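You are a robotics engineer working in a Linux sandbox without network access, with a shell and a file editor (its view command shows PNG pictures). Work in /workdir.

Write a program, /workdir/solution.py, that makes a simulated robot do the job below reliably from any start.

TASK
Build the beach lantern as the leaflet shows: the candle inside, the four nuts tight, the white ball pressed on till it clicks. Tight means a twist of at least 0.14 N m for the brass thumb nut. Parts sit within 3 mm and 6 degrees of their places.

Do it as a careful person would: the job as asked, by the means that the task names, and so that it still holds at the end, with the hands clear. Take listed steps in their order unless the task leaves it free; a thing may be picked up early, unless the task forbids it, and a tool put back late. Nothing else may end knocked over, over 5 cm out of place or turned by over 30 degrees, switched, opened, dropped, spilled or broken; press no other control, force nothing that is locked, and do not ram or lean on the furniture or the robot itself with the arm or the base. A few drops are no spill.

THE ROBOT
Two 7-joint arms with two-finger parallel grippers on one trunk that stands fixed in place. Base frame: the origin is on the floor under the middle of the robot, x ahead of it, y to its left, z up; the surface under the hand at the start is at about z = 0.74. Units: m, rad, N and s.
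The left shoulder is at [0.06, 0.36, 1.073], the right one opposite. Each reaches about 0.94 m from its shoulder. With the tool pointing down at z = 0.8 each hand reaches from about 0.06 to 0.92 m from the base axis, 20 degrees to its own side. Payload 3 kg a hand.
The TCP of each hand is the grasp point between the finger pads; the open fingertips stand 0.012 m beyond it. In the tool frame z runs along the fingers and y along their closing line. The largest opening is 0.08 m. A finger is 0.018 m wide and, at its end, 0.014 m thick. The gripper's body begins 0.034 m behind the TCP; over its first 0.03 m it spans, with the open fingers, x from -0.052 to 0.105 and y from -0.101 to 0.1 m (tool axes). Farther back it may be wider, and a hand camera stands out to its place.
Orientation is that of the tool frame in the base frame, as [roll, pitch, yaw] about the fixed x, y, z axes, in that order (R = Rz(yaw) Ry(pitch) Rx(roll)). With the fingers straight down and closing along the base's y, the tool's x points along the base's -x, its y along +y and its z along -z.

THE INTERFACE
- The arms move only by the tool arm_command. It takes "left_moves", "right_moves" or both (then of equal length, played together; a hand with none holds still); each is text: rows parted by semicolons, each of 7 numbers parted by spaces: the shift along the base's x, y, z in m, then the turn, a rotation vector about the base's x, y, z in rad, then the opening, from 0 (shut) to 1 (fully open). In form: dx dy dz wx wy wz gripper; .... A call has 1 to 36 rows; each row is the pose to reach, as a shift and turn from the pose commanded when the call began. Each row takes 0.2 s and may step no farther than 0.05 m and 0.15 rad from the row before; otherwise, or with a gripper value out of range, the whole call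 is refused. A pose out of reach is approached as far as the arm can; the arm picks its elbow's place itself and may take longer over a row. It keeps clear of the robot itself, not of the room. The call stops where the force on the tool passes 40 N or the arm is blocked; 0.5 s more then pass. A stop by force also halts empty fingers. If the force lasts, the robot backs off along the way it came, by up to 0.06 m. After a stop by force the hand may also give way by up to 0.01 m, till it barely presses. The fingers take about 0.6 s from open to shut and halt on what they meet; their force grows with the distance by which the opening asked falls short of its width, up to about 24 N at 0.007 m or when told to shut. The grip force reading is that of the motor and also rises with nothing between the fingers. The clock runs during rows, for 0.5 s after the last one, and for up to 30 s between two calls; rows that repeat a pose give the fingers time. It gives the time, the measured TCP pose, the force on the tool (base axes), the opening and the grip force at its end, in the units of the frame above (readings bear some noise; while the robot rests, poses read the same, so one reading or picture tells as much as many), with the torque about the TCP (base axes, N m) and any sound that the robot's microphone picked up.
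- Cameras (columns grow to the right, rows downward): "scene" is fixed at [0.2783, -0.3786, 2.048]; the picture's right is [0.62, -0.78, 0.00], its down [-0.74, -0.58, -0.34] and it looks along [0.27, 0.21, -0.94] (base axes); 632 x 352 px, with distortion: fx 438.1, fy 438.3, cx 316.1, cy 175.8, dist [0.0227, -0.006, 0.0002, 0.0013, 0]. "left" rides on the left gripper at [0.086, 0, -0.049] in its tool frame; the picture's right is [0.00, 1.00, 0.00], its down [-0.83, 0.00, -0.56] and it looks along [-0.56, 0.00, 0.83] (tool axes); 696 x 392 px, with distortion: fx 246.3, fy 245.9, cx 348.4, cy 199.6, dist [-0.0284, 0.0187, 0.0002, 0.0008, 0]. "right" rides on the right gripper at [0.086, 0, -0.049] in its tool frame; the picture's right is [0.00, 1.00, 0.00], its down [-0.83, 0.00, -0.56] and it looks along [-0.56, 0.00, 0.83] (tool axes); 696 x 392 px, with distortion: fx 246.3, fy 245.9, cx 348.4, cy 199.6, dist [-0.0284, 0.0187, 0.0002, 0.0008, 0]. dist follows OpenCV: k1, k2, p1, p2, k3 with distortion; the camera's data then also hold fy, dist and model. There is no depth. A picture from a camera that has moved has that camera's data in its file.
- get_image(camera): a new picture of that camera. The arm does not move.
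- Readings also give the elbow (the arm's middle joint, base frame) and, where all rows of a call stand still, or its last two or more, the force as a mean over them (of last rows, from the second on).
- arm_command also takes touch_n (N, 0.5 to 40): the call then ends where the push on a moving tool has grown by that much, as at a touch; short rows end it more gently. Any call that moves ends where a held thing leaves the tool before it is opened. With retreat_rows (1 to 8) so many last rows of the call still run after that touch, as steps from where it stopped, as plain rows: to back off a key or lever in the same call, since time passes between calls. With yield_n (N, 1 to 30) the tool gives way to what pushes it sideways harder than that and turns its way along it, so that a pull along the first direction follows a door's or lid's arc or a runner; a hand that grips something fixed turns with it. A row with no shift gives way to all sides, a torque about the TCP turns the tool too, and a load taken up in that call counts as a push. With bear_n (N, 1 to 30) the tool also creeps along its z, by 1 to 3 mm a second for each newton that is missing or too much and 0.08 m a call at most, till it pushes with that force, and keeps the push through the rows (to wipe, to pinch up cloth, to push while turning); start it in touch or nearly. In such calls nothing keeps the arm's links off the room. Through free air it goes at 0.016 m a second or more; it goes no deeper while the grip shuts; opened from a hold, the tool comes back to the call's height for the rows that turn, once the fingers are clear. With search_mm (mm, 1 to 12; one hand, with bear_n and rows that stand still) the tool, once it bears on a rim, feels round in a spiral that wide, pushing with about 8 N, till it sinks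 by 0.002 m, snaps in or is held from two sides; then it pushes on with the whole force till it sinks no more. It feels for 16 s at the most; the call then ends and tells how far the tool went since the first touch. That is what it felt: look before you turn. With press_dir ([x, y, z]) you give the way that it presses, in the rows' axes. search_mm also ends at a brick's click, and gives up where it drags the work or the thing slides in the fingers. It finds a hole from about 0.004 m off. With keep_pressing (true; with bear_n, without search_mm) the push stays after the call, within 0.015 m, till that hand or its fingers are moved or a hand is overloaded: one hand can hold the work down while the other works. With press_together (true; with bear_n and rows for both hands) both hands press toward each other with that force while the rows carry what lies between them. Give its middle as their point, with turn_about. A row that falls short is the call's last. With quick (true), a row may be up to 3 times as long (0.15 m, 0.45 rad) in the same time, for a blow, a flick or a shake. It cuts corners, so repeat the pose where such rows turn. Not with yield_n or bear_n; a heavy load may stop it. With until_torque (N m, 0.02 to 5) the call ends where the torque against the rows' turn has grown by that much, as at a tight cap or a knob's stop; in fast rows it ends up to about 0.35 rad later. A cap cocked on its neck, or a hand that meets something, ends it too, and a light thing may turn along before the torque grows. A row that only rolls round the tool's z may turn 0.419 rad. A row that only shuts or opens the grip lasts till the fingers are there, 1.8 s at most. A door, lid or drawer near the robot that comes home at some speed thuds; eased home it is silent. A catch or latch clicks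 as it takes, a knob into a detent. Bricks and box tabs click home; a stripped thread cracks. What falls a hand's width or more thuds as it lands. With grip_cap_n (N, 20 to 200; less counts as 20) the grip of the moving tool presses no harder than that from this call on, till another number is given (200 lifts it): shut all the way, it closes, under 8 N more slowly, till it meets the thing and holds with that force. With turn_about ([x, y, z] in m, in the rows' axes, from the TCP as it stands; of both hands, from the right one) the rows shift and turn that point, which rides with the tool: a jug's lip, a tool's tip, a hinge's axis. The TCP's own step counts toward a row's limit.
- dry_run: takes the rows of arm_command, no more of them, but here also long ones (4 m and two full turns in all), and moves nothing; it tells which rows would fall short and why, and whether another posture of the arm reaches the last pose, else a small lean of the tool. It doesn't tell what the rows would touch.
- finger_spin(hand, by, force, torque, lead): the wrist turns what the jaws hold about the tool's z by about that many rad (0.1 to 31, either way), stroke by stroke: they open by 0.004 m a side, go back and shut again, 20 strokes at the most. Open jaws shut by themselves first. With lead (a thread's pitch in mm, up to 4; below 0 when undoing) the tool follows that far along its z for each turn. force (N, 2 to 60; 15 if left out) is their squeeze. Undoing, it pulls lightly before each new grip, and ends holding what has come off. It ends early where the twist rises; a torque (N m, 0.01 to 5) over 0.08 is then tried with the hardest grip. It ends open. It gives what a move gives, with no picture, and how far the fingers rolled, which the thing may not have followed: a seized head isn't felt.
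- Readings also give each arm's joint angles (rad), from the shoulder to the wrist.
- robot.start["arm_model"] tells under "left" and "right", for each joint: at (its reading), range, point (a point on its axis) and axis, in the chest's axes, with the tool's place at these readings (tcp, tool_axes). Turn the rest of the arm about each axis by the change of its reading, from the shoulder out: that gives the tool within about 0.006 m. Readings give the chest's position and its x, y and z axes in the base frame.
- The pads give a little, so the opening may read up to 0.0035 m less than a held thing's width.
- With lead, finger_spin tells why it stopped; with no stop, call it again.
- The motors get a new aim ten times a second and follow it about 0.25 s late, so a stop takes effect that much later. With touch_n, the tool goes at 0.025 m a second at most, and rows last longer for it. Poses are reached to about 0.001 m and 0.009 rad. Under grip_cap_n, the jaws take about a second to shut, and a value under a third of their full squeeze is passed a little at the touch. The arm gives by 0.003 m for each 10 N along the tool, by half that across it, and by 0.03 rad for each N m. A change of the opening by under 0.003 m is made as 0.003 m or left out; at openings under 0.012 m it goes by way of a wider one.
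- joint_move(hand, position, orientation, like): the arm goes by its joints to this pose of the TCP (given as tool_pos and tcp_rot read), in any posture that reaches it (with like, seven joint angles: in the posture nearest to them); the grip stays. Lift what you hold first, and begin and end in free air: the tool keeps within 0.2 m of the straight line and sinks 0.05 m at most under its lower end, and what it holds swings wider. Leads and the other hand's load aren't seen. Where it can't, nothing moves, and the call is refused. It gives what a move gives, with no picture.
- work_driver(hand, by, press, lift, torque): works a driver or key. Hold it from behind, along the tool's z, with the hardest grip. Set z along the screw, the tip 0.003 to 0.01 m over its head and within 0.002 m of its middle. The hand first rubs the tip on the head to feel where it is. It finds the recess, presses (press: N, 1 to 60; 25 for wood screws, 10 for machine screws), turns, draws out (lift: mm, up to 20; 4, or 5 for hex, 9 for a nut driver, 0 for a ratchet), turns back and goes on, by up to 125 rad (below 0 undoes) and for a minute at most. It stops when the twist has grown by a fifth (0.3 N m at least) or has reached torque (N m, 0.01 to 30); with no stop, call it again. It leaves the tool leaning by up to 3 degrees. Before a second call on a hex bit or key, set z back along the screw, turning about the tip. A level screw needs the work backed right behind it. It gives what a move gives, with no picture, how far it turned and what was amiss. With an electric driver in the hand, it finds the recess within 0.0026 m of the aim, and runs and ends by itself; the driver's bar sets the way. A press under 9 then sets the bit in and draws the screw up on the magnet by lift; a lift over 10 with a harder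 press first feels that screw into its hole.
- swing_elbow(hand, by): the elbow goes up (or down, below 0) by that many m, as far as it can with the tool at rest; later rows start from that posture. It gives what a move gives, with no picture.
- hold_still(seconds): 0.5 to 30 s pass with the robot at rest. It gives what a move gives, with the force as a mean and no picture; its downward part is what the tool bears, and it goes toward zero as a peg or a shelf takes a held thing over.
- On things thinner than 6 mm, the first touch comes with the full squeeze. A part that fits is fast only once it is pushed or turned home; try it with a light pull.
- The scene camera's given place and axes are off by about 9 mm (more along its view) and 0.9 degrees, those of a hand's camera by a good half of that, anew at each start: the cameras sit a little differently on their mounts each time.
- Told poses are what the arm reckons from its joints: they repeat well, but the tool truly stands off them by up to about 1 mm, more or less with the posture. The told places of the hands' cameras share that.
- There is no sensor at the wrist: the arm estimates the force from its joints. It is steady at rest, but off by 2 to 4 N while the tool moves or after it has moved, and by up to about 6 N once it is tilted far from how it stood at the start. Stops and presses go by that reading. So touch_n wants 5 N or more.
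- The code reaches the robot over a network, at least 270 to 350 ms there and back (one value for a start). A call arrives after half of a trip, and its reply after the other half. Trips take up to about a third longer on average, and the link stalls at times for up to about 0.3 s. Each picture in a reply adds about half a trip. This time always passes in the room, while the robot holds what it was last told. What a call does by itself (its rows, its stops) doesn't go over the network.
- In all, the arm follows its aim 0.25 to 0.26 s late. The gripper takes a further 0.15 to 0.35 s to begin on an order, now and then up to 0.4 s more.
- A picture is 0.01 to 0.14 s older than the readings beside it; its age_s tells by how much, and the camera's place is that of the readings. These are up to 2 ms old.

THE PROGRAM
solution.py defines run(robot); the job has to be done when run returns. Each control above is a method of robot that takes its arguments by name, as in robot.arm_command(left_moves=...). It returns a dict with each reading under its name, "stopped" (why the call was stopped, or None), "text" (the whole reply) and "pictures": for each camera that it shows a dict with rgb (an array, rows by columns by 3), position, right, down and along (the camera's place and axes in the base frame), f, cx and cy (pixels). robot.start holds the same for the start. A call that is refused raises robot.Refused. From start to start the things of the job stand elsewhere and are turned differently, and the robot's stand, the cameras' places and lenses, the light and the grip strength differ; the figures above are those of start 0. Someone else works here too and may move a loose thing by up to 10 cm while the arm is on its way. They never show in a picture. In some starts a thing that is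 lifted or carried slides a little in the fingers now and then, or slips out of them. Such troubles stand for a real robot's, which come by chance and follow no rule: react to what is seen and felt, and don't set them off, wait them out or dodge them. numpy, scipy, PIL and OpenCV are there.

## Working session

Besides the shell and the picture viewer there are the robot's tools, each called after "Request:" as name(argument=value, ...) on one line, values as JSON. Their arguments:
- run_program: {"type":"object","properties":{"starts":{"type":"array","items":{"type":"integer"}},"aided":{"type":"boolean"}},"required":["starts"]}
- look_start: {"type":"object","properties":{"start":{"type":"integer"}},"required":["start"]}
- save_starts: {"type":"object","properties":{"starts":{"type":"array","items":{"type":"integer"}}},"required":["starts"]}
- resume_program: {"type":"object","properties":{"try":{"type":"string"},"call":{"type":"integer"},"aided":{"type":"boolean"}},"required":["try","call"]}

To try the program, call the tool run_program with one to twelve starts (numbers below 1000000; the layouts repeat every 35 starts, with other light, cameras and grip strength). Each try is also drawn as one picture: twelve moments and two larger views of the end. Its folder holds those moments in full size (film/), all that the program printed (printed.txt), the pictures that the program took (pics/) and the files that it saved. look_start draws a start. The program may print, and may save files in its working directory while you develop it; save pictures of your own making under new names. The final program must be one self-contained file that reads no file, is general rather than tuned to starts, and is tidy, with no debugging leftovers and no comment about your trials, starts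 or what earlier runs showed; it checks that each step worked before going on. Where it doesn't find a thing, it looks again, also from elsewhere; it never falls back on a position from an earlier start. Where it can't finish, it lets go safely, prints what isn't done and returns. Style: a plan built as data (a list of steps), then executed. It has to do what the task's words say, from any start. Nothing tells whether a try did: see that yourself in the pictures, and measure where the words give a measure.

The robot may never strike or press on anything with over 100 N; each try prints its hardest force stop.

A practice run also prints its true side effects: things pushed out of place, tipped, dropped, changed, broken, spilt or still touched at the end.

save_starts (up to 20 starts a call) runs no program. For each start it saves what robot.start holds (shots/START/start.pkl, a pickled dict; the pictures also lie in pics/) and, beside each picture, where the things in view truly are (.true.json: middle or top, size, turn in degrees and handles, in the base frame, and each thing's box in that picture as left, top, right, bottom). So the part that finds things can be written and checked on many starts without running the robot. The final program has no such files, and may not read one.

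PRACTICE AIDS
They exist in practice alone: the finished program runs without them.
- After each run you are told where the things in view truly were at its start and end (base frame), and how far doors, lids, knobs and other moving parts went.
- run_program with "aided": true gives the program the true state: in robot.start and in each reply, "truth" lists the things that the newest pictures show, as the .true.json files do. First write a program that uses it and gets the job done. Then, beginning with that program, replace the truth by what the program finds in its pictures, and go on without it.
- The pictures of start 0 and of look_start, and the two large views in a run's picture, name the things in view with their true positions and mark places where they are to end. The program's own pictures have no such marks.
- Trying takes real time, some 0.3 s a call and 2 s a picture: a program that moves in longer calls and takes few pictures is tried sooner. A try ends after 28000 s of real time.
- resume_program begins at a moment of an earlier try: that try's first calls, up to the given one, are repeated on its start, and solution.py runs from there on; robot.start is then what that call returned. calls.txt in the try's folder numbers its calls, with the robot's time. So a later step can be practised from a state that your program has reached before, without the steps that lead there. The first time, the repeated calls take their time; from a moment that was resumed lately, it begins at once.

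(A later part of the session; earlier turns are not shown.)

```bash
cd /workdir; cat src/60_steps.py src/90_run.py
```

```text
# ---------------------------------------------------------------------------------------------
# The steps
# ---------------------------------------------------------------------------------------------

LOOKOUTS = {"left": ((0.38, 0.05), (0.68, 0.05), (0.68, 0.2), (0.68, 0.35), (0.38, 0.3)),
            "right": ((0.38, -0.17), (0.68, -0.17), (0.72, -0.38), (0.38, -0.38))}
VARIATIONS = ((0, 0, 0), (0.03, 0.04, 0.25), (-0.03, 0.02, -0.25))                      # ahead, inward, yaw
CIRCUIT = ((0, 0, 0), (-1.4, 0, 0), (0, 0.3, 0.06), (1.4, 0, 0), (0, -0.4, 0.03))       # yaw, tilt, set back
NUDGES = ((0, 0), (0, 0), (0.001, 0), (-0.001, 0), (0, 0.0008), (0, -0.0008))           # along the tool's x and y
HOVER = 0.06
THREAD_START = 0.0025           # a nut that is the right way up stops at least so far above the frame
FREE_THREAD = 36                # how far a nut turns on its rod before it nears the frame
SNUG = 0.15                     # the twist at which running a nut down ends
TIGHT = (0.2, 0.18, 0.2, 0.17, SNUG)    # the twists asked for in turn, as the pads may slip at the hardest
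PRESSES = (26, 34, 39)


@dataclass(eq=False)
class Seat:
    """Where a part belongs."""

    kind: Kind
    place: np.ndarray           # in the base's frame
    entry: float                # height of its underside where it first meets the lantern
    guides: tuple               # the kind of part that it has to meet, and how many of the nearest
    proud: float = 0.0018       # how far above its place a light push may leave it
    straight: bool = False      # whether the fingers have to point straight down
    sight: float = 0.028        # how far above the entry it lets the camera see the guides
    aside: float = 0.0          # how far along the tool's x it is held out of the way for that
    sure: float = 0.42          # the share of its edges that have to show to prove it there
    part: Part = None           # the part that fills it

    @property
    def grips(self):
        return [grip for grip in self.kind.grips if not self.straight or grip[2, 2] < -0.999]

    @property
    def depth(self):
        return self.entry - self.place[2, 3]


class Builder:
    """The robot at work on the lantern."""

    def __init__(self, robot):
        self.arms = [Arm(robot, "left"), Arm(robot, "right")]
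        self.scene = Scene()
        self.overviews = 0
        self.offered = None     # the seat over which a part was last held

    # Getting about

    def nearer_arm(self, place):
        return min(self.arms, key=lambda arm: apart(pose(arm.shoulder), place))

    def steer(self, arm, goal, floor=None):
        """Goes over all parts to the goal; the arm is untwisted before its elbow goes out toward a wall."""
        def way(end):
            return clear_way(self.scene, arm, end, floor or self.scene.top() + 0.02) if self.scene.fixtures else [end]

        was_out, goes_out = (arm.side * arm.elbow_y(end) > 0.33 for end in (arm.tool, goal))
        if goes_out and (not was_out or abs(arm.twist_for(goal)) > 0.35) and not arm.held:
            arm.go(*way(arm.gate))
            arm.untwist(goal)
        arm.go(*way(goal))

    def park(self, but=None):
        for arm in self.arms:
            if arm is not but and apart(arm.tool, arm.home) > 0.01:
                self.steer(arm, arm.home)

    def travel(self, arm, goal, floor=None):
        self.park(but=arm)
        self.steer(arm, goal, floor)

    def rise(self, arm):
        """Goes straight up, gently at first, till the hand and its load are above all parts."""
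        hang = arm.held.kind.shape.height + 0.012 if arm.held else 0.015
        lift = self.scene.top() + 0.02 + hang - arm.tool[2, 3]
        if lift > 0.002:
            gentle = arm.line(arm.tool, shifted(arm.tool, min(lift, 0.03) * UP), 0.01)
            arm.go(shifted(arm.tool, lift * UP), step=0.03, first=gentle)

    # Looking

    def tour(self, arm, stances):
        """Takes a picture from each of the stances, which are above everything."""
        if not arm.held:
            arm.opening = FULL_OPENING
        views = []
        for tool in stances:
            self.travel(arm, tool)
            views.append(arm.look())
        return views

    def overview(self):
        """Pictures of the whole table, from other places than the last time."""
        ahead, inward, yaw = VARIATIONS[self.overviews % len(VARIATIONS)]
        self.overviews += 1
        return [view for arm in self.arms for view in self.tour(
            arm, [stance((x + ahead, y - arm.side * inward, 1.05), yaw) for x, y in LOOKOUTS[arm.name]])]

    def circuit(self, arm, place, height, steps=CIRCUIT):
        """Pictures of one place from several sides."""
        centre = arm.vantage(place, height)
        azimuth = arm.azimuth(pose(centre))
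        return self.tour(arm, [stance(centre - back * heading(azimuth), azimuth + yaw, tilt) for yaw, tilt, back in steps])

    def survey(self):
        """Calibrates the hand cameras on the blue plates, and finds the fixtures and the parts."""
        views = self.overview()
        for arm in self.arms:
            arm.wood = unit(np.median([view.wood for view in views if view.arm is arm], axis=0))
        plates = [(kind, likeliest(views, kind, ((0.3, 1.0), (-0.6, 0.36)))) for kind in (BASE, FRAME)]
        for arm in reversed(self.arms):
            views += self.circuit(arm, plates[0][1], 0.93)
        if calibrate(views, plates).share < 0.7:
            raise Trouble("the pictures don't agree with each other")
        self.scene.furnish(views)
        self.scene.identify(views)
        self.scene.add_racks()

    def look_again(self):
        """Gets the hands clear and finds everything anew."""
        for arm in self.arms:
            if arm.held and not arm.holds():
                self.let_go(arm)
            self.rise(arm)
        if self.scene.fixtures:
            self.scene.identify(self.overview(), self.in_hand())

    def in_hand(self):
        return [arm.held for arm in self.arms if arm.held]

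    def loose(self, kind):
        parts = self.scene.of_kind(kind)
        if not parts:
            raise Trouble(f"no {kind.name} is to be seen")
        return parts

    def confirm(self, views, part):
        """Corrects a loose part's place from close by."""
        bodies = self.scene.bodies(without=part)
        place, fit = refine(views, part.kind, part.place, (0.004, 0.004, *part.play), (8, 5, 3, 2, 1.5), bodies)
        if fit.shares[-1] < (0.4 if len(views) == 1 else 0.3):
            raise Trouble(f"the {part.kind.name} is not where it was")
        part.place = place

    def check_hold(self, arm):
        """Measures how the part sits in the fingers; gives the picture."""
        if not arm.holds():
            raise Trouble(f"the {arm.held.kind.name} is not in the fingers")
        view = arm.look()
        arm.held.place = refine_held(view, arm.held.kind, arm.held.place)
        return view

    def sight_seat(self, view, seat):
        """Corrects the lantern's place from a picture, and gives the seat's by its guides."""
        scene = self.scene
        around = scene.lantern + ([Part(view.held.kind, view.tool @ view.arm.held.place)] if view.held else [])
        change, fit = refine_together([view], [part for part in scene.lantern if part.kind is not PANE], scene.origin,
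                                      (0.003, 0.003, 0.02), (6, 4, 3, 2, 1.5), around)
        if fit.share < 0.4:
            raise Trouble("the lantern is not where it was")
        scene.move_lantern(change)
        place = scene.origin @ seat.place
        kind, count = (seat.kind, 1) if seat.part else seat.guides
        guides = sorted((part for part in scene.lantern if part.kind is kind), key=lambda part: apart(part.place, place))
        change, _ = refine_together([view], guides[:count], place, (0.001, 0.001, 0.01 if count > 1 else FIXED),
                                    (3, 2, 1.5), around)
        return change @ place

    # Handling loose parts

    def pick(self, transfer):
        arm, part = transfer.arm, transfer.part
        arm.opening = part.kind.opening
        self.travel(arm, shifted(part.settled @ transfer.grip, HOVER * UP))
        views = []
        for height in (0.02, 0):
            views.append(arm.look())
            self.confirm(views, part)
            tool = part.settled @ transfer.grip
            if arm.feel(shifted(tool, height * UP)):
                self.scene.failed.append(tool)
                raise Trouble(f"the hand met something on its way to the {part.kind.name}")
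        arm.set_fingers(0)
        self.scene.loose.remove(part)
        arm.held, arm.source = Part(part.kind, inverse(transfer.grip)), tool
        if not arm.holds():
            self.scene.failed.append(tool)
            raise Trouble(f"the fingers missed the {part.kind.name}")

    def let_go(self, arm):
        arm.set_fingers(arm.held.kind.opening)
        arm.held = None

    def set_down(self, arm, tool):
        """Lowers the held part at about the tool pose till it is borne, and leaves it there."""
        self.travel(arm, shifted(tool, 0.035 * UP), TABLE + 0.035)
        arm.feel(shifted(tool, -0.004 * UP), step=0.002)
        part = Part(arm.held.kind, resting(arm.held.kind, tool @ arm.held.place))
        self.scene.loose.append(part)
        self.let_go(arm)
        self.rise(arm)
        return part

    def put_back(self):
        for arm in self.arms:
            if arm.held:
                self.set_down(arm, arm.source)

    def move(self, part, spots):
        """Stands a part in one of the spots on the table."""
        goals = [way for spot in spots for way in ways_round(part.kind, spot)]
        transfer = best_transfer(self.scene, self.arms, [part], part.kind.grips, goals)
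        if not part.kind.turns and (transfer is None or transfer.cost > 4):
            transfer = best_transfer(self.scene, self.arms, [part], cramped_grips(part.kind), goals)
        if transfer is None:
            raise Trouble(f"the {part.kind.name} can't be reached")
        self.pick(transfer)
        part = self.set_down(transfer.arm, transfer.goal @ transfer.grip)
        self.confirm([transfer.arm.look()], part)
        return part

    def inspect(self, part):
        """Finds a toppled part anew from close by; what it leant on may be gone."""
        x, y, _ = part.middle
        views = self.circuit(self.nearer_arm(part.place), pose(part.middle), self.scene.top() + 0.05)
        places = find(views, part.kind, 1, ((x - 0.03, x + 0.03), (y - 0.03, y + 0.03)), self.scene.screens(without=part))
        if not places:
            raise Trouble(f"the {part.kind.name} is not where it was")
        part.place = as_before(part.kind, places[0], [part])

    def stand_up(self, part):
        self.inspect(part)
        if not part.stands:
            transfer = best_righting(self.scene, self.arms, part)
            if transfer is None:
                raise Trouble(f"the toppled {part.kind.name} can't be reached")
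            part.place = transfer.part.place
            self.pick(replace(transfer, part=part))
            self.set_down(transfer.arm, transfer.goal @ transfer.grip)
            self.look_again()

    def fetch(self, seat):
        """Picks up a part for the seat, unless a hand has one; gives the arm and the part's way round."""
        scene = self.scene
        for _ in range(6):
            place = scene.origin @ seat.place
            goals = ways_round(seat.kind, place)
            for arm in self.arms:
                if arm.held:
                    judge = Judge(scene, arm.held)
                    cost, k = min((judge.rate(arm, goal @ inverse(arm.held.place)), k) for k, goal in enumerate(goals))
                    if cost < np.inf and (not seat.straight or arm.held.place[2, 2] < -0.998):
                        return arm, inverse(place) @ goals[k]
                    self.put_back()
                    self.look_again()
            parts = self.loose(seat.kind)
            transfer = best_transfer(scene, self.arms, [part for part in parts if part.stands], seat.grips, goals)
            if transfer:
                self.pick(transfer)
                self.rise(transfer.arm)
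                return transfer.arm, inverse(place) @ transfer.goal
            if parts[0].stands:
                self.move(parts[0], free_spots(scene, parts[0]))
            else:
                self.stand_up(parts[0])
        raise Trouble(f"no grip on the {seat.kind.name} suits its place")

    # Working on the lantern

    def line_up(self, arm, seat, way, nudge):
        """Brings the held part to just above its entry; gives the tool pose that would seat it."""
        place = self.scene.origin @ seat.place
        seated = place @ way @ inverse(arm.held.place) @ pose((seat.aside, 0, 0))
        self.travel(arm, shifted(seated, (self.scene.top() + seat.sight + 0.002 - place[2, 3]) * UP))
        self.offered = seat
        for height, aside in ((seat.sight, seat.aside), (0.006, 0)):
            place = self.sight_seat(self.check_hold(arm), seat)
            seated = arm.aim(place @ way) @ pose((nudge[0] + aside, nudge[1], 0))
            if arm.feel(shifted(seated, (seat.depth + height) * UP)):
                raise Trouble(f"the {seat.kind.name} met something above its place")
        arm.look()
        return arm.aim(place @ way) @ pose((*nudge, 0))

    def offer(self, seat):
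        """Lowers a part into the seat as far as a light push takes it; gives the arm that holds it."""
        arm, way = self.fetch(seat)
        for attempt, nudge in enumerate(NUDGES):
            seated = self.line_up(arm, seat, way, nudge)
            if not arm.feel(shifted(seated, (seat.depth - 0.006) * UP), step=0.0015):
                arm.feel(shifted(seated, -0.006 * UP), step=0.003, force=10)
            # A long part that keeps stopping just short has slid in the fingers.
            if arm.look().tool[2, 3] - seated[2, 3] < seat.proud + 0.005 * (attempt > 1 and seat.depth > 0.05):
                return arm
            arm.go(shifted(arm.tool, (seated[2, 3] + seat.depth + 0.02 - arm.tool[2, 3]) * UP), step=0.008)
        if not seat.kind.turns:
            self.rise(arm)
            self.put_back()
        raise Trouble(f"the {seat.kind.name} won't go in")

    def accept(self, views, seat):
        """Counts the seat's part to the lantern, if the views show it there."""
        if self.scene.shows_filled(views, seat):
            seat.part = Part(seat.kind, self.scene.origin @ seat.place)
            self.scene.lantern.append(seat.part)

    def is_filled(self, seat):
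        """Whether the seat has its part; looks, if the part has gone missing over it."""
        if not seat.part and self.offered is seat and self.scene.missing(seat.kind, self.in_hand()):
            place = self.scene.origin @ seat.place
            self.accept(self.circuit(self.nearer_arm(place), place, self.scene.top() + 0.07, CIRCUIT[::2]), seat)
        return seat.part is not None

    def leave(self, arm, seat):
        """Takes the open hand off a part, and checks that the part has stayed in its seat."""
        arm.go(shifted(arm.tool, 0.012 * UP), step=0.006)
        views = [arm.look()]
        self.rise(arm)
        self.accept(views + [arm.look()], seat)
        if not seat.part:
            raise Trouble(f"the {seat.kind.name} does not show in its place")

    def hover(self, seat, height, opening):
        """Brings the handier hand straight down to a height over the origin of a seat's part."""
        judge = Judge(self.scene, seat.part)
        cost, arm, tool = min(((judge.rate(arm, tool), arm, tool) for arm in self.arms for tool in
                               (stance(seat.part.place[:3, 3] + height * UP, yaw) for yaw in np.arange(24) * np.pi / 12)),
                              key=lambda option: option[0])
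        if cost == np.inf:
            raise Trouble(f"the {seat.kind.name} can't be reached")
        arm.opening = FULL_OPENING / 2
        self.travel(arm, shifted(tool, 0.04 * UP))
        for above in (0.02, 0):
            place = self.sight_seat(arm.look(), seat)
            arm.opening = arm.opening if above else opening
            if arm.feel(pose(place[:3, 3] + (height + above) * UP, tool[:3, :3])):
                raise Trouble(f"the hand met something on its way to the {seat.kind.name}")
        return arm

    def turn_nut(self, arm, seat, angle, torque):
        """Spins a nut as Arm.spin does, and follows the lantern, which the hand may drag along."""
        nut = (self.scene.origin @ seat.place)[:3, 3]
        result = arm.spin(angle, torque, nut[2] + NUT_GRIP)
        view = arm.look()
        before = self.scene.origin
        guesses = [upright(*view.tool[:2, 3], 0, yaw) @ pose((*-nut[:2], 0)) for yaw in np.arange(0.16, -1.2, -0.08)]
        self.scene.find_lantern([view], guesses[1:4], guesses[:1] + guesses[4:])
        if abs(yaw_of(self.scene.origin @ inverse(before))) > 0.5:
            raise Trouble("the lantern turns with the nut")
        return result

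    # The steps of the plan

    def place_base(self):
        """Brings the base to where both hands reach all of it."""
        scene = self.scene
        if self.in_hand():
            self.put_back()
            self.look_again()
        base = self.loose(BASE)[0]
        for site, in_the_way in building_sites(scene, base)[:1]:
            for part in in_the_way:
                self.move(part, free_spots(scene, part, site))
            if apart(site, base.place) > 0.001:
                base = self.move(base, [site])
            return scene.begin_lantern(base)
        raise Trouble("there is no room to build in")

    def insert(self, seat):
        if not self.is_filled(seat):
            arm = self.offer(seat)
            self.let_go(arm)
            self.leave(arm, seat)

    def screw_on(self, seat):
        """Runs a nut down its rod till it is snug on the frame."""
        if self.is_filled(seat):
            return
        arm = self.offer(seat)
        if (inverse(self.scene.origin) @ arm.tool @ arm.held.place)[2, 3] < seat.place[2, 3] + THREAD_START:
            self.rise(arm)
            arm.held.place = overturned(NUT, arm.held.place)
            self.put_back()
            raise Trouble("the nut slides past its thread, so it is upside down")
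        arm.held = None
        remaining = FREE_THREAD
        for _ in range(12):
            rolled, tight = self.turn_nut(arm, seat, np.clip(remaining, 2.4, 18), SNUG)
            remaining -= rolled
            if tight:
                break
        self.leave(arm, seat)

    def tighten(self, seat):
        """Takes a fresh grip on a nut and turns it by short strokes till it stands a hard twist."""
        arm = self.hover(seat, NUT_GRIP, NUT.opening)
        for torque in TIGHT * 4:
            rolled, tight = self.turn_nut(arm, seat, 0.4 if torque > SNUG else 2, torque)
            if tight and rolled < 0.35:
                return self.rise(arm)
        raise Trouble("the nut does not grow tight")

    def press_home(self, seat):
        """Presses on the ball with the shut fingertips till it clicks."""
        def clicked():
            return any("snap" in arm.heard for arm in self.arms)

        if not clicked():
            arm = self.hover(seat, seat.kind.shape.height + 0.024, 0)
            for force in PRESSES:
                if not clicked():
                    arm.feel(shifted(arm.tool, -0.03 * UP), step=0.0015, force=force)
            self.rise(arm)
        if not clicked():
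            raise Trouble("no click was heard")

    def withdraw(self):
        """Puts back whatever a hand holds, and takes the hands away."""
        for arm in self.arms:
            if arm.held and not arm.holds():
                self.let_go(arm)
            self.rise(arm)
        self.put_back()
        self.park()


# ---------------------------------------------------------------------------------------------
# The plan, in the leaflet's order
# ---------------------------------------------------------------------------------------------

TRIES = 6


def plan():
    """The steps, each with what it does in words, its action and the action's arguments."""
    cup = Seat(CUP, pose(0.017 * UP), BASE_TOP, (BASE, 1))
    candle = Seat(CANDLE, pose(0.0185 * UP), 0.035, (CUP, 1))
    posts = [Seat(POST, upright(*rod, 0.016, (k + 2) * QUARTER), ROD_TOP, (ROD, 1), sure=0.6)
             for k, rod in enumerate(RODS)]
    panes = [Seat(PANE, upright(0, 0, BASE_TOP, k * QUARTER) @ pose((0, 0.047, 0)), 0.12, (POST, 2), sure=0.58)
             for k in range(4)]
    frame = Seat(FRAME, pose(0.12 * UP), ROD_TOP, (ROD, 4), sight=0.04, aside=-0.026)
    nuts = [Seat(NUT, pose((*RODS[k], 0.13)), ROD_TOP, (ROD, 1), proud=0.0066, straight=True, sight=0.018)
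            for k in (0, 2, 1, 3)]
    hood = Seat(HOOD, pose(0.123 * UP), 0.13, (FRAME, 1))
    ball = Seat(BALL, pose(0.1686 * UP), 0.179, (HOOD, 1), proud=0.005, straight=True)
    return [
        ("look over the table", Builder.survey),
        ("bring the base within reach", Builder.place_base),
        ("set the cup into the base", Builder.insert, cup),
        ("stand the candle in the cup", Builder.insert, candle),
        *[(f"slide post {k} over its rod", Builder.insert, post) for k, post in enumerate(posts, 1)],
        *[(f"slide pane {k} into its grooves", Builder.insert, pane) for k, pane in enumerate(panes, 1)],
        ("lay the top frame on", Builder.insert, frame),
        *[(f"screw nut {k} on", Builder.screw_on, nut) for k, nut in enumerate(nuts, 1)],
        *[(f"tighten nut {k}", Builder.tighten, nut) for k, nut in enumerate(nuts, 1)],
        ("set the hood into the frame", Builder.insert, hood),
        ("set the ball on the hood's pin", Builder.insert, ball),
        ("press the ball till it clicks", Builder.press_home, ball),
        ("take the hands away", Builder.withdraw),
    ]


def carry_out(robot, builder, name, action, *arguments):
    """Does a step, looking anew before each further try; tells whether it got done."""
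    for attempt in range(TRIES):
        try:
            if attempt:
                builder.look_again()
            action(builder, *arguments)
            return True
        except (Trouble, robot.Refused) as trouble:
            print(f"Could not {name}: {trouble}.")
    return False


def run(robot):
    builder = Builder(robot)
    steps = plan()
    for k, step in enumerate(steps):
        if not carry_out(robot, builder, *step):
            carry_out(robot, builder, *steps[-1])
            print("Not done: " + "; ".join(name for name, *_ in steps[k:-1] or steps[-1:]) + ".")
            return
    print("The lantern is built.")
```

```bash
cd /workdir; cat tools/sub.py; cat tools/right.py; cat tools/fallen.py; cat exp/right.py; cat exp/drops.py; cat dev/95_dev.py; ls runs
```

```text
def sub(p,*pairs):
    p=p if p.startswith('/') else '/workdir/src/'+p; s=open(p).read()
    for a,b in zip(pairs[::2],pairs[1::2]):
        assert a in s,(p,a); s=s.replace(a,b,1)
    open(p,'w').write(s)
def between(p,start,end,new):
    p=p if p.startswith('/') else '/workdir/src/'+p; s=open(p).read(); a=s.index(start); b=s.index(end,a+1) if end else len(s)
    open(p,'w').write(s[:a]+new+s[b:])
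exec(open('/workdir/tools/plan.py').read().split("if __name__")[0])
def job(s):
    rng=np.random.default_rng(s); b=Builder(R); b.scene=scene(s); res=[]
    for name,action,*args in plan()[1:]:
        K={'slide post 4 over its rod':POST,'screw nut 4 on':NUT,"set the hood into the frame":HOOD}.get(name)
        OUT.clear(); t0=time.time()
        if K:
            p=b.scene.of_kind(K)[0]; others=Clutter(b.scene.bodies(without=p)); body=Clutter(fixed_together(K.shape.solids))
            for _ in range(200):
                xy=p.place[:2,3]+(b.scene.origin[:2,3]-p.place[:2,3])*rng.uniform(0,0.5)+rng.normal(0,0.04,2)
                pl=leaning(K,pose((*xy,0)),rng.uniform(0,6.28),{POST:QUARTER,HOOD:2.08,NUT:np.pi if s%2 else QUARTER}[K])
                if others.room(body,pl)>0.003: break
            p.place=pl
        try: action(b,*args)
        except Trouble as e:
            res.append('FAIL %s: %s %s %s'%(name,e,xy,OUT))
            if not K: break
            for a in b.arms: a.held=None; a.tool=a.reading=a.home
            b.scene.loose=[q for q in b.scene.loose if q.kind is not K]; args[0].part=Part(K,b.scene.origin@args[0].place); b.scene.lantern.append(args[0].part); continue
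        if K: res.append('%s %.0fs'%(' '.join(OUT),time.time()-t0))
    return '%d %s'%(s,' || '.join(res))
import multiprocessing as mp
for r in mp.Pool(2).imap(job,[int(a) for a in sys.argv[1:]] or range(35)): print(r,flush=True)
exec(open('/workdir/tools/show.py').read().split("if __name__")[0])
def after_truth(D):
    out=[]
    for c in [i[0] for i in D['after']]:
        for t in D['truths'].get(c) or []:
            if not any(o['name']==t['name'] and np.linalg.norm(np.subtract(o['centre'],t['centre']))<0.004 for o in out): out.append(t)
    return out
def crop(V,tgt,k=0,half=60,size=330):
    tgt=np.array(tgt)
    V=sorted((v for v in V if v.inside(v.project(tgt),45)),key=lambda v:np.linalg.norm(v.camera[:3,3]-tgt)) or V
    v=V[min(k,len(V)-1)]; c=v.project(tgt)
    return rot(cv2.resize(cv2.getRectSubPix(bgr(v),(2*half+1,)*2,tuple(map(float,np.clip(c,0,690)))),(size,size),interpolation=cv2.INTER_CUBIC))
RUNS=sorted(r.split('/')[-1] for r in glob.glob('/workdir/runs/024_*'))


def tell(b, word):
    seen = {}
    for c, T in list(DEV.get("truths", {}).items())[-60:]:
        for t in (T or []) if c > DEV["calls"] - 24 else []:
            if word in t["name"]:
                seen[tuple(np.round(t["centre"][:2], 2))] = (t["centre"], t.get("tilt"))
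    log("TRUE", word, list(seen.values()))


def topple(b, kind, swing, rng):
    sc = b.scene
    best = []
    for part in [p for p in sc.of_kind(kind) if p.stands][:2]:
        judge, body = Judge(sc, part), Clutter(fixed_together(kind.shape.solids))
        spots = free_spots(sc, part)[:3]
        takes = sorted(((judge.rate(a, part.settled @ g), k, a, g) for a in b.arms for k, g in enumerate(kind.grips)
                        if kind is POST or g[2, 2] > -0.86), key=lambda t: t[0])[:8]
        for cost, _, arm, g in takes:
            for sense, spot, yaw in itertools.product((1, -1), spots, rng.uniform(0, 6.28, 5)):
                leave = untilted(g)
                tilt = np.arctan2(np.cross(g[:3, 1], UP) @ g[:3, 2], -g[2, 2]) + sense * swing
                goal = resting(kind, stance(spot[:3, 3], yaw, tilt) @ inverse(g))
                goal = shifted(goal, max(0, 0.008 - headroom(HAND_BODY, goal @ g)) * UP)
                far = resting(kind, leaning(kind, pose(Part(kind, goal).middle), np.arctan2(*goal[1::-1, 2]), QUARTER)) @ pose(0.03 * UP)
                if carry(goal, kind.shape.wire)[:, 2].min() < TABLE + 0.012 and judge.clutter.room(body, far) > 0.02:
                    best.append((cost + judge.rate(arm, goal @ g) + rng.uniform(0, 1.5), len(best), Transfer(0, arm, part, g, goal)))
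    cost, _, t = min(best or [(np.inf, 0, None)])
    if cost == np.inf:
        return log("NO TOPPLE", kind.name)
    b.pick(t)
    b.set_down(t.arm, t.goal @ t.grip)


def upset(b):
    if not DEV.get("upset"):
        DEV["upset"] = True
        rng = np.random.default_rng(int(b.scene.loose[0].place[0, 3] * 1e6))
        topple(b, POST, 0.6, rng)
        topple(b, HOOD, 1.45, rng)
        b.look_again()
    tell(b, "post"); tell(b, "hood")


def right(b, kind, word):
    for _ in range(3):
        parts = [p for p in b.scene.of_kind(kind) if not p.stands]
        if parts:
            b.stand_up(parts[0]); tell(b, word)
    if b.scene.missing(kind) and not DEV.get("miss" + word):
        DEV["miss" + word] = True
        raise Trouble("missing " + word)


def flip(b):
    if not DEV.get("flip"):
        DEV["flip"] = True
        nuts = b.scene.of_kind(NUT)
        if all(p.stands for p in nuts):
            p = min(nuts, key=lambda p: apart(p.place, pose((0.62, -0.15, 0))))
            p.place = overturned(NUT, p.place)
    right(b, NUT, "nut")


def _guard(f):
    def g(b, *a):
        DEV["n", f.__name__, len(a) and a[-1]] = n = DEV.get(("n", f.__name__, len(a) and a[-1]), 0) + 1
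        if n < 3:
            b.put_back()
            f(b, *a)
    return g


def plan():
    return [("survey", Builder.survey), ("upset", _guard(upset)), ("post", lambda b: _guard(right)(b, POST, "post")),
            ("hood", lambda b: _guard(right)(b, HOOD, "hood")), ("nut", _guard(flip)), ("take the hands away", Builder.withdraw)]


def drop_one(b, kind, rng, share=None):
    sc = b.scene
    site = upright(0.52, -0.02, TABLE + 0.02)
    tr = best_transfer(sc, b.arms, [p for p in sc.of_kind(kind) if p.stands], kind.grips, [None])
    return tr


def drop(b, kind, rng, reach=(0.0, 0.6)):
    sc = b.scene
    options = []
    for p in sc.of_kind(kind):
        tr = p.stands and best_transfer(sc, b.arms, [p], kind.grips, [p.settled])
        if tr:
            options.append(tr)
    if not options:
        return log("NO", kind.name)
    tr = min(options, key=lambda t: t.cost + rng.uniform(0, 0.5))
    arm = tr.arm
    try:
        b.pick(tr)
        b.rise(arm)
        way = (np.array([0.52, -0.02, arm.tool[2, 3]]) - arm.tool[:3, 3]) * rng.uniform(*reach)
        step = unit(way) * 0.015
        if np.linalg.norm(way) > 0.05:
            arm.go(shifted(arm.tool, way - 3 * step))
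        arm.opening = min(FULL_OPENING, kind.width + 0.03)
        arm.held = None
        arm.play([shifted(arm.tool, k * step) for k in range(1, 6)])
        log("DROPPED", kind.name, mm(arm.tool[:3, 3]), repr(arm.heard)); arm.heard = ""
    except Trouble as e:
        log("RAISED", kind.name, e)
        arm.held = None
        arm.set_fingers(FULL_OPENING)
        b.rise(arm)


def drop_all(b):
    rng = np.random.default_rng(int(b.scene.loose[0].place[0, 3] * 1e6))
    for kind in (POST, PANE, HOOD, CANDLE, CUP, NUT, BALL):
        drop(b, kind, rng)
    views = b.overview()
    DEV["after"] = [vinfo(v) for v in views]
    del views
    seen = {}
    truth = DEV["truth"]
    DEV["close"] = []
    for t in truth:
        log("TRUTH", {k: v for k, v in t.items() if k not in ("box", "boxes")})


def plan():
    return [("survey", Builder.survey), ("drops", drop_all), ("take the hands away", Builder.withdraw)]


# ---- dev harness ----
import resource, pickle, base64, zlib, time, traceback
np.set_printoptions(precision=4, suppress=True, linewidth=200)
KINDS = {k.name: k for k in (BASE, ROD, CUP, CANDLE, POST, PANE, FRAME, NUT, HOOD, BALL, LEAFLET, STRIP)}
RESUME = None
STOP_AFTER = None
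DEV = dict(calls=0, t=0.0, fits=[], states={})

def log(*a):
    with open("log.txt", "a") as f:
        print("[%d %.0f]" % (DEV["calls"], DEV["t"]), *a, file=f)

class Counted:
    def __init__(s, robot): s.robot = robot; s.start = robot.start; s.Refused = robot.Refused
    def __getattr__(s, name):
        def call(**k):
            r = getattr(s.robot, name)(**k); DEV["calls"] += 1; DEV["t"] = r.get("t", DEV["t"])
            if name == "get_image":
                for p in r["pictures"].values(): p["call"] = DEV["calls"]
            else:
                h = k.get("hand") or ("left" if "left_moves" in k else "right")
                opts = {a: b for a, b in k.items() if not a.endswith("_moves") and a not in ("hand", "position", "orientation", "like", "lead", "force")}
                extra = {a: b for a, b in r.items() if not a.startswith(("left", "right", "chest", "stopped", "head")) and a not in ("t", "text", "pictures", "truth")}
                DEV.setdefault("trace", []).append((DEV["calls"], h, name, r[h + "_tool_pos"], r[h + "_tcp_rot"], r[h + "_elbow"], r[h + "_joint angles"], r[h + "_contact_force"], r[h + "_finger_gap"]))
                for key in [key for key in extra if key.startswith(("hardest", "stops so far"))]:
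                    if DEV.get(key) == extra[key]: del extra[key]
                    else: DEV[key] = extra[key]
                if set(opts) - {"touch_n"} or r.get("stopped") or extra:
                    why = r.get("stopped") or ""
                    log(h[0].upper(), "" if name == "arm_command" else name, opts if opts != {"touch_n": 6} else "", mm(r[h + "_tool_pos"]), "F", mm(r[h + "_contact_force"], 1),
                        "gap", r[h + "_finger_gap"], "TOUCH" if "as much as was asked" in why else why, extra or "")
            if r.get("truth"):
                DEV["truth"] = r["truth"]; DEV.setdefault("truths", {})[DEV["calls"]] = r["truth"] if name == "get_image" else None
            return r
        return call

_view_init = View.__init__
def _vi(self, picture, arm):
    _view_init(self, picture, arm); self.call = picture.get("call")
View.__init__ = _vi

def mm(v, k=1e3): return ",".join("%g" % (round(x * k, 1) + 0.0) for x in v)
def six(m): return mm(m[:3, 3]) + " " + mm(np.degrees(turn_vector(m[:3, :3])), 1)
def vinfo(v): return (v.call, v.arm.name, v.gap, v.arm.mount_error, v.arm.wood)
_refine, _refine_held = refine, refine_held
def refine(views, kind, place, spreads, windows=(5, 3, 2, 1.5), bodies=()):
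    out, fit = _refine(views, kind, place, spreads, windows, bodies)
    if len(views) < 4 and DEV.get("on") and not DEV.get("quiet"):
        DEV["fits"].append(("stand", [vinfo(v) for v in views], kind.name, place, out))
        log("f%d" % (len(DEV["fits"]) - 1), kind.name, mm(out[:3, 3]), "y%.1f" % np.degrees(yaw_of(out)), "d%.1f" % (1e3 * apart(place, out)), "sh %.2f" % fit.shares[-1], fit.count)
    return out, fit
def refine_held(view, kind, place):
    out = _refine_held(view, kind, place)
    DEV["fits"].append(("held", [vinfo(view)], kind.name, view.tool @ place, view.tool @ out))
    log("f%d" % (len(DEV["fits"]) - 1), "held", kind.name, "d", six(out @ inverse(place)), "gap", view.gap)
    return out
_together = refine_together
def refine_together(views, parts, about, spreads, windows, around):
    change, fit = _together(views, parts, about, spreads, windows, around)
    DEV["fits"].append(("group", [vinfo(v) for v in views], [(p.kind.name, change @ p.place) for p in parts], [(p.kind.name, p.place) for p in around if p not in parts], None))
    w = change @ about
    if not DEV.get("quiet"): log("f%d" % (len(DEV["fits"]) - 1), "lantern" if spreads[0] > 0.002 else "guide", mm(w[:2, 3]), "y%.1f" % np.degrees(yaw_of(w)), "d", mm((w - about)[:2, 3]), "sh %.2f" % fit.share, fit.count)
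    return change, fit
_identify = Scene.identify
def _id(self, views, held=()):
    on = DEV.get("on"); DEV["on"] = False
    _identify(self, views, held); DEV["on"] = on
    DEV.setdefault("surveys", []).append([vinfo(v) for v in views])
    log("FOUND", " ".join("%s:%.0f,%.0f" % (p.kind.name[-4:] + ("" if p.stands else "/%.2f" % lean_of(p.place)), *p.place[:2, 3] * 1e3) for p in self.loose))
Scene.identify = _id
def _quiet(f, tell):
    def g(*a):
        q = DEV.get("quiet"); DEV["quiet"] = True
        try: out = f(*a)
        finally: DEV["quiet"] = q
        if not q and DEV.get("on"): tell(out, *a)
        return out
    return g
refine_found = _quiet(refine_found, lambda out, views, kind, *a: log("found %s %s lean %.2f sh %.2f" % (kind.name, mm(out[0][:3, 3]), lean_of(out[0]), out[1].share)))
_righting = best_righting
def best_righting(scene, arms, part):
    t = _righting(scene, arms, part)
    if t:
        a, b = t.part.place @ t.grip, t.goal @ t.grip
        log("RIGHTING", part.kind.name, t.arm.name, "cost %.1f lean %.2f>%.2f" % (t.cost, lean_of(t.part.place), lean_of(t.goal)), *("| %s z %s bend %.2f roll %.2f turn %.2f" % (mm(p[:3, 3]), mm(p[:3, 2], 1), q.bend, q.roll, q.turn) for p in (a, b) for q in [t.arm.posture(p)]))
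    return t
Scene.find_lantern = _quiet(Scene.find_lantern, lambda out, sc, *a: log("f%d" % (len(DEV["fits"]) - 1), "LANTERN", mm(sc.origin[:2, 3]), "y%.1f" % np.degrees(yaw_of(sc.origin))))
_offer = Builder.offer
def _of(self, seat):
    arm = _offer(self, seat); log("PROUD %s %.1f" % (seat.kind.name, 1e3 * (arm.tool[2, 3] - DEV["seated"][2, 3]))); return arm
Builder.offer = _of
_filled = Scene.shows_filled
def _fi(self, views, seat):
    DEV["quiet"] = True
    place = self.origin @ seat.place
    out, fit = _refine(views, seat.kind, place, (0.001, 0.001, 0.001, FIXED, FIXED, FIXED), (3, 2, 1.5), [b for p in self.lantern for b in p.bodies()])
    DEV["fits"].append(("stand", [vinfo(v) for v in views], seat.kind.name, place, out))
    ok = _filled(self, views, seat); DEV["quiet"] = False
    log("f%d" % (len(DEV["fits"]) - 1), "FILLED", seat.kind.name, ok, "%.2f" % fit.share, np.round(fit.shares, 2), fit.count, "d", mm((out - place)[:3, 3])); return ok
Scene.shows_filled = _fi
_line_up = Builder.line_up
def _lu(self, *a):
    s = _line_up(self, *a); DEV["seated"] = s; log("seated", mm(s[:3, 3]), "left to go", mm((s[:3, 3] - a[0].tool[:3, 3])[:2]), "rot", mm(np.degrees(turn_vector(s[:3, :3] @ a[0].tool[:3, :3].T)), 1), a[3] if any(a[3]) else ""); return s
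Builder.line_up = _lu

def dump_state(b):
    sc = b.scene
    P = lambda p: {**vars(p), "kind": p.kind.name}
    return dict(arms=[{k: v for k, v in vars(a).items() if k not in ("robot", "reply", "held")} for a in b.arms],
                loose=[P(p) for p in sc.loose], lantern=[P(p) for p in sc.lantern],
                fixtures=[(s.corners, p) for s, p in sc.fixtures],
                overviews=b.overviews, rest={k: v for k, v in vars(sc).items() if k not in ("loose", "lantern", "fixtures")})
def load_state(b, d):
    sc = b.scene
    P = lambda p: Part(**{**p, "kind": KINDS[p["kind"]]})
    for a, v in zip(b.arms, d["arms"]): vars(a).update(v)
    sc.loose = [P(p) for p in d["loose"]]; sc.lantern = [P(p) for p in d["lantern"]]
    sc.fixtures = [(Solid(c), p) for c, p in d["fixtures"]]; vars(sc).update(d["rest"]); b.overviews = d.get("overviews", 1)

def _wrap(k, name, action):
    def step(b, *args):
        log("STEP", k, name)
        try:
            action(b, *args)
            DEV["states"][k + 1] = (DEV["calls"], dump_state(b))
        except Exception as e:
            log("RAISED", repr(e) if isinstance(e, Trouble) else traceback.format_exc()); raise
        finally:
            DEV["on"] = True
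            pickle.dump(DEV, open("dev.pkl", "wb"))
    return step
_plan, _run = plan, run
def run(robot):
    steps = [(name, _wrap(k, name, action), *rest) for k, (name, action, *rest) in enumerate(_plan())]
    first = 0
    if RESUME:
        first, calls, state = pickle.loads(zlib.decompress(base64.b64decode(RESUME)))
        DEV["calls"] = calls; DEV["on"] = True
        init = Builder.__init__
        def resumed(self, robot):
            init(self, robot); load_state(self, state)
            for _, _, *rest in steps[:first]:
                for seat in rest:
                    seat.part = min((p for p in self.scene.lantern if p.kind is seat.kind), key=lambda p: apart(p.place, self.scene.origin @ seat.place))
        Builder.__init__ = resumed
    globals()["plan"] = lambda: steps[first:STOP_AFTER] + steps[-1:] * bool(STOP_AFTER)
    _run(Counted(robot))
    log("END", resource.getrusage(resource.RUSAGE_SELF).ru_maxrss // 1024, "MB")
002_start1
004_start0
005_start0
006_start0
007_start0
007_start1
007_start11
007_start21
007_start3
007_start9
008_start10
008_start13
008_start16
008_start19
008_start22
008_start25
008_start27
008_start29
008_start30
008_start32
008_start4
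008_start7
009_start16
009_start21
009_start30
009_start4
010_start16
010_start3
010_start30
010_start4
011_start16
011_start3
011_start30
011_start4
012_start30
013_start30
014_start30
015_start12
015_start14
015_start15
015_start17
015_start18
015_start2
015_start5
015_start6
015_start8
016_start20
016_start23
016_start24
016_start26
016_start28
016_start29
016_start31
016_start33
016_start34
017_start0
018_start35
018_start40
018_start64
019_start0
020_start44
020_start47
020_start53
020_start56
020_start58
020_start60
020_start61
020_start66
020_start67
020_start70
020_start75
020_start99
022_start44
022_start47
022_start56
022_start60
022_start61
022_start62
022_start66
022_start67
022_start70
022_start71
022_start75
022_start99
023_start1
023_start2
023_start3
023_start4
023_start5
023_start6
023_start7
023_start8
024_start0
024_start1
024_start10
024_start11
024_start13
024_start16
024_start19
024_start21
024_start22
024_start25
024_start3
024_start9
025_start0
025_start11
025_start12
025_start14
025_start18
025_start2
025_start21
025_start23
025_start27
025_start31
025_start5
025_start7
```

```bash
cd /workdir; cat tools/plan.py; cat tools/det4.py; cat tools/build.py; nproc; free -g
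```

```text
"""plan.py [layouts]: the real Builder with ideal arms on the saved scenes"""
exec(open('/workdir/tools/data.py').read())
KINDS={k.name:k for k in (BASE,CUP,CANDLE,POST,PANE,FRAME,NUT,HOOD,BALL)}
class R:
    start={f'{h}_{k}':v for h in('left','right') for k,v in (('tool_pos',[0.38,0.38 if h=='left' else -0.38,1.05]),('tcp_rot',[np.pi,0,np.pi]),('finger_gap',0.08),('joint angles',[0]*7))}
OUT=[]
R.start['pictures']={h:dict(zip(('right','down','along','position'),(stance(R.start[h+'_tool_pos'])@MOUNT)[:3].T)) for h in ('left','right')}
def _play(s,poses,**o):
    worst=max(s.posture(p).reach for p in poses)
    if not all(s.posture(p).calm for p in poses): OUT.append('UNEASY')
    if worst>0.715: OUT.append('STRETCH%.2f'%worst)
    s.tool=s.reading=poses[-1]; return False
class FV:
    def __init__(s,arm): s.tool=arm.tool; s.arm=arm
Arm.play=_play; Arm.untwist=lambda s,g:OUT.append('u') if VERB else 0; Arm.look=lambda s:FV(s); Arm.holds=lambda s:s.held is not None
def _spin(s,a): return (0.1,True)
Arm.spin=_spin
Builder.confirm=lambda *a:None; Builder.check_hold=lambda s,arm:None; Builder.sight_seat=lambda s,v,seat:s.scene.origin@seat.place
Builder.turn_nut=lambda *a:(0.1,True); Scene.shows_filled=lambda *a:True; Scene.identify=lambda *a:None; Builder.inspect=lambda *a:None
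_pick=Builder.pick
def pick(s,t):
    if t.cost>2.2 or VERB: OUT.append('%s %s%.1f/%.0f'%(t.part.kind.name[-4:],t.arm.name[0],t.cost,1e3*Judge(s.scene,t.part).clutter.room(HAND_BODY,t.part.settled@t.grip)))
    s.last=t; _pick(s,t)
Builder.pick=pick
_move=Builder.move
def move(s,p,spots):
    if p.kind is not BASE: OUT.append('move %s %.2f,%.2f'%(p.kind.name[-4:],*p.place[:2,3]))
    else: OUT.append('site %.2f,%.2f'%tuple(spots[0][:2,3]))
    return _move(s,p,spots)
Builder.move=move
_su=Builder.stand_up
def su(s,p):
    _su(s,p); g=s.last.goal; OUT.append('right %.0f>%.0f'%(np.degrees(lean_of(p.place)),np.degrees(lean_of(g))))
    q=s.scene.loose[-1]
    if lean_of(g)<=p.kind.steady+0.05: q.place=upright(*g[:2,3],TABLE,yaw_of(g))
    else: q.place=leaning(q.kind,pose(q.middle),np.arctan2(*g[1::-1,2]),QUARTER if q.kind is not HOOD else 2.08)
Builder.stand_up=su
_ph=Builder.press_home
def ph(s,seat):
    try: _ph(s,seat)
    except Trouble as e:
        if 'click' not in str(e): raise
Builder.press_home=ph
VERB=os.environ.get("V"); THREAD_START=-1
def scene(s):
    d=pickle.load(open(f'/workdir/tools/scenes/{s}.pkl','rb')); sc=Scene(); sc.bounds=d['bounds']; sc.fixtures=[(Solid(c),p) for c,p in d['fixtures']]
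    sc.loose=[Part(KINDS[n],p) for n,p in d['parts']]; return sc
def job(s):
    t0=time.time(); OUT.clear(); b=Builder(R); b.scene=scene(s)
    for name,action,*args in plan()[1:]:
        try: action(b,*args)
        except Trouble as e:
            OUT.append('FAIL %s: %s %s'%(name,e,[p.place[:2,3] for p in b.scene.of_kind(args[0].kind)] if args else '')); break
    return '%d %s %.0fs'%(s,'|'.join(OUT),time.time()-t0)
if __name__=='__main__':
    import multiprocessing as mp
    for r in mp.Pool(2).imap(job,[int(a) for a in sys.argv[1:]] or [s for s in range(35) if os.path.exists(f'/workdir/tools/scenes/{s}.pkl')]): print(r,flush=True)
exec(open('/workdir/tools/fallen.py').read())
def job(run):
    D=dev(run); t0=time.time()
    sc=Scene(); V=[getview(run,i) for i in D['surveys'][0]]; sc.furnish(V); sc.identify(V); sc.add_racks()
    if 'after' in D: V=[getview(run,i) for i in D['after']]; T=after_truth(D)
    else: V=[getview(run,i) for i in D['surveys'][1]]; T=[]
    t0=time.time(); sc.identify(V); dt=time.time()-t0; out=[]
    for K,n in {POST:'post',PANE:'pane',HOOD:'hood',CANDLE:'votive',CUP:'cup',NUT:'nut',BALL:'ball'}.items():
        P=sc.of_kind(K); TT=[t for t in T if n in t['name']]
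        s='' if len(P)==K.count else 'ONLY%d '%len(P)
        for t in TT:
            p=min(P,key=lambda p:np.linalg.norm(p.middle-t['centre'])) if P else None
            e=np.linalg.norm(p.middle-t['centre'])*1e3 if p else 999; l=np.degrees(lean_of(p.place)) if p else -1
            if t.get('tilt',0)>5 or e>4 or l>5: s+='[true %d got %d err %.0f]'%(t.get('tilt',0),l,e)
        if not TT: s+=' '.join('%.0f@%s'%(np.degrees(lean_of(p.place)),p.middle) for p in P if not p.stands)
        if s: out.append(K.name+' '+s)
    pickle.dump(dict(bounds=sc.bounds,fixtures=[(so.corners,p) for so,p in sc.fixtures],parts=[(p.kind.name,p.place) for p in sc.loose]),open(f'/workdir/tools/scenes/{run}.pkl','wb'))
    return '%s %s %.0fs'%(run,' | '.join(out),dt)
if __name__=='__main__':
    import multiprocessing as mp
    for r in mp.Pool(2).imap(job,sys.argv[1:] or RUNS+['022_start47','022_start61']): print(r,flush=True)
"""build.py [final] [stop=N] [from=RUNDIR:STEP] [extra=file]"""
import sys,glob,pickle,base64,zlib
o=dict((a.split('=',1)+[1])[:2] for a in sys.argv[1:])
s=''.join(open(f).read() for f in sorted(glob.glob('/workdir/src/*.py')))
if 'final' not in o:
    d=open('/workdir/dev/95_dev.py').read()
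    if 'stop' in o: d=d.replace('STOP_AFTER = None','STOP_AFTER = '+o['stop'])
    if 'from' in o:
        r,k=o['from'].split(':'); calls,state=pickle.load(open(f'/workdir/runs/{r}/dev.pkl','rb'))['states'][int(k)]
        d=d.replace('RESUME = None','RESUME = %r'%base64.b64encode(zlib.compress(pickle.dumps((int(k),calls,state)))))
        print('resume',r,'call',calls)
    if 'extra' in o: s+=open(o['extra']).read()
    s+=d
open('/workdir/solution.py','w').write(s); compile(s,'solution.py','exec')
2
               total        used        free      shared  buff/cache   available
Mem:               3           0           3           0           0           3
Swap:              0           0           0
```

```bash
cd /workdir; cat tools/tr.py; for r in 025_start0 025_start5 025_start7; do echo == $r; grep -n -E "RIGHTING|RAISED|blocked|force|STEP" runs/$r/log.txt | cut -c1-260 | head -20; done
```

```text
import pickle,sys,numpy as np
from scipy.spatial.transform import Rotation as R
np.set_printoptions(precision=2,suppress=True,linewidth=200)
D=pickle.load(open(f'/workdir/runs/{sys.argv[1]}/dev.pkl','rb'))
a,b=int(sys.argv[2]),int(sys.argv[3]); hand=sys.argv[4] if len(sys.argv)>4 else 'right'
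for c,h,name,p,rot,el,j,F,gap in D['trace']:
    if a<=c<=b and h==hand:
        M=R.from_euler('xyz',rot).as_matrix()
        print(c,name[:5],np.array(p),'yaw %.2f'%np.arctan2(-M[0,1],M[1,1]),'z',M[:,2],'el',np.array(el),'j',np.array(j))
== 025_start0
1:[0 0] STEP 0 survey
3:[50 86] STEP 1 upset
9:[69 164] R  {} 626.2,-432.6,818.8 F 0.4,0.8,-2.5 gap 0.0365 stopped in row 21 (right hand): the arm was blocked (forearm on something outside); the commanded pose is now the measured one {'the right forearm leant on something, up to 21 N': '', 'stops so far'
10:[69 164] RAISED Trouble('the right hand was stopped on its way')
13:[92 213] STEP 1 upset
17:[96 239] STEP 2 post
20:[110 274] RAISED Trouble('the post is not where it was')
22:[134 322] STEP 2 post
25:[147 366] RAISED Trouble('the post is not where it was')
27:[173 418] STEP 2 post
28:[173 418] STEP 3 hood
29:[173 418] STEP 4 nut
31:[183 455] RAISED Trouble("the toppled nut can't be reached")
33:[209 508] STEP 4 nut
35:[219 543] RAISED Trouble("the toppled nut can't be reached")
37:[244 593] STEP 4 nut
38:[244 593] STEP 5 take the hands away
== 025_start5
1:[0 0] STEP 0 survey
3:[46 83] STEP 1 upset
9:[66 165] R  {} 688,-261.4,857.3 F 0.7,-1.2,-0.1 gap 0.0368 stopped in row 14 (right hand): the arm was blocked (forearm on something outside); the commanded pose is now the measured one {'the right forearm leant on something, up to 36 N': '', 'stops so far':
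10:[66 165] RAISED Trouble('the right hand was stopped on its way')
11:[67 166] R  {} 686.2,-260.7,859.6 F 0,-0.6,0 gap 0.0368 stopped in row 2 (right hand): the arm was blocked; the commanded pose is now the measured one {'the right forearm leant on something, up to 25 N': '', 'stops so far': 2}
14:[90 217] STEP 1 upset
15:[90 217] RAISED Traceback (most recent call last):
53:[111 274] STEP 1 upset
54:[111 274] STEP 2 post
55:[111 274] RAISED Traceback (most recent call last):
96:[133 335] STEP 2 post
97:[133 335] RAISED Traceback (most recent call last):
138:[154 394] STEP 2 post
139:[154 394] STEP 3 hood
140:[154 394] RAISED Traceback (most recent call last):
181:[175 450] STEP 3 hood
182:[175 450] RAISED Traceback (most recent call last):
223:[197 510] STEP 3 hood
224:[197 510] STEP 4 nut
225:[197 510] RAISED Traceback (most recent call last):
== 025_start7
1:[0 0] STEP 0 survey
3:[47 83] STEP 1 upset
9:[68 168] R  {} 593.2,-379.4,817 F 0.3,-0.7,1.8 gap 0.037 stopped in row 16 (right hand): the arm was blocked (forearm on something outside); the commanded pose is now the measured one {'the right forearm leant on something, up to 33 N': '', 'stops so far': 1
10:[68 168] RAISED Trouble('the right hand was stopped on its way')
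11:[88 214] R  {} 741.7,-294.5,1050.5 F -0.1,-0.4,1.1 gap 0.037 stopped in row 9 (right hand): the arm was blocked (forearm on something outside); the commanded pose is now the measured one {'the right forearm leant on something, up to 41 N': '', 'hardest pres
13:[109 255] STEP 1 upset
14:[109 255] RAISED Traceback (most recent call last):
52:[131 314] STEP 1 upset
53:[131 314] STEP 2 post
56:[150 379] RIGHTING post left cost 2.9 lean 1.57>0.00 | 417.1,11,753.8 z 0,0,-1 bend 0.28 roll 0.00 turn 0.63 | 380,80,828 z 0,1,0 bend 2.02 roll 0.62 turn 0.47
62:[183 453] STEP 3 hood
63:[183 453] STEP 4 nut
65:[195 492] RIGHTING nut right cost 25.6 lean 3.14>1.90 | 549.7,-51.9,756.8 z 0.3,-0.6,-0.8 bend 0.94 roll 0.91 turn -0.12 | 380,-80,762.8 z -0.4,-0.2,-0.9 bend 0.91 roll 0.10 turn 2.27
66:[195 492] RAISED Traceback (most recent call last):
110:[220 545] STEP 4 nut
112:[232 585] RIGHTING nut right cost 25.6 lean 3.14>1.90 | 550,-51.9,756.8 z 0.3,-0.6,-0.8 bend 0.96 roll 0.89 turn -0.12 | 380,-80,762.6 z -0.4,-0.2,-0.9 bend 0.91 roll 0.10 turn 2.27
113:[232 585] RAISED Traceback (most recent call last):
157:[257 638] STEP 4 nut
158:[257 638] STEP 5 take the hands away
```

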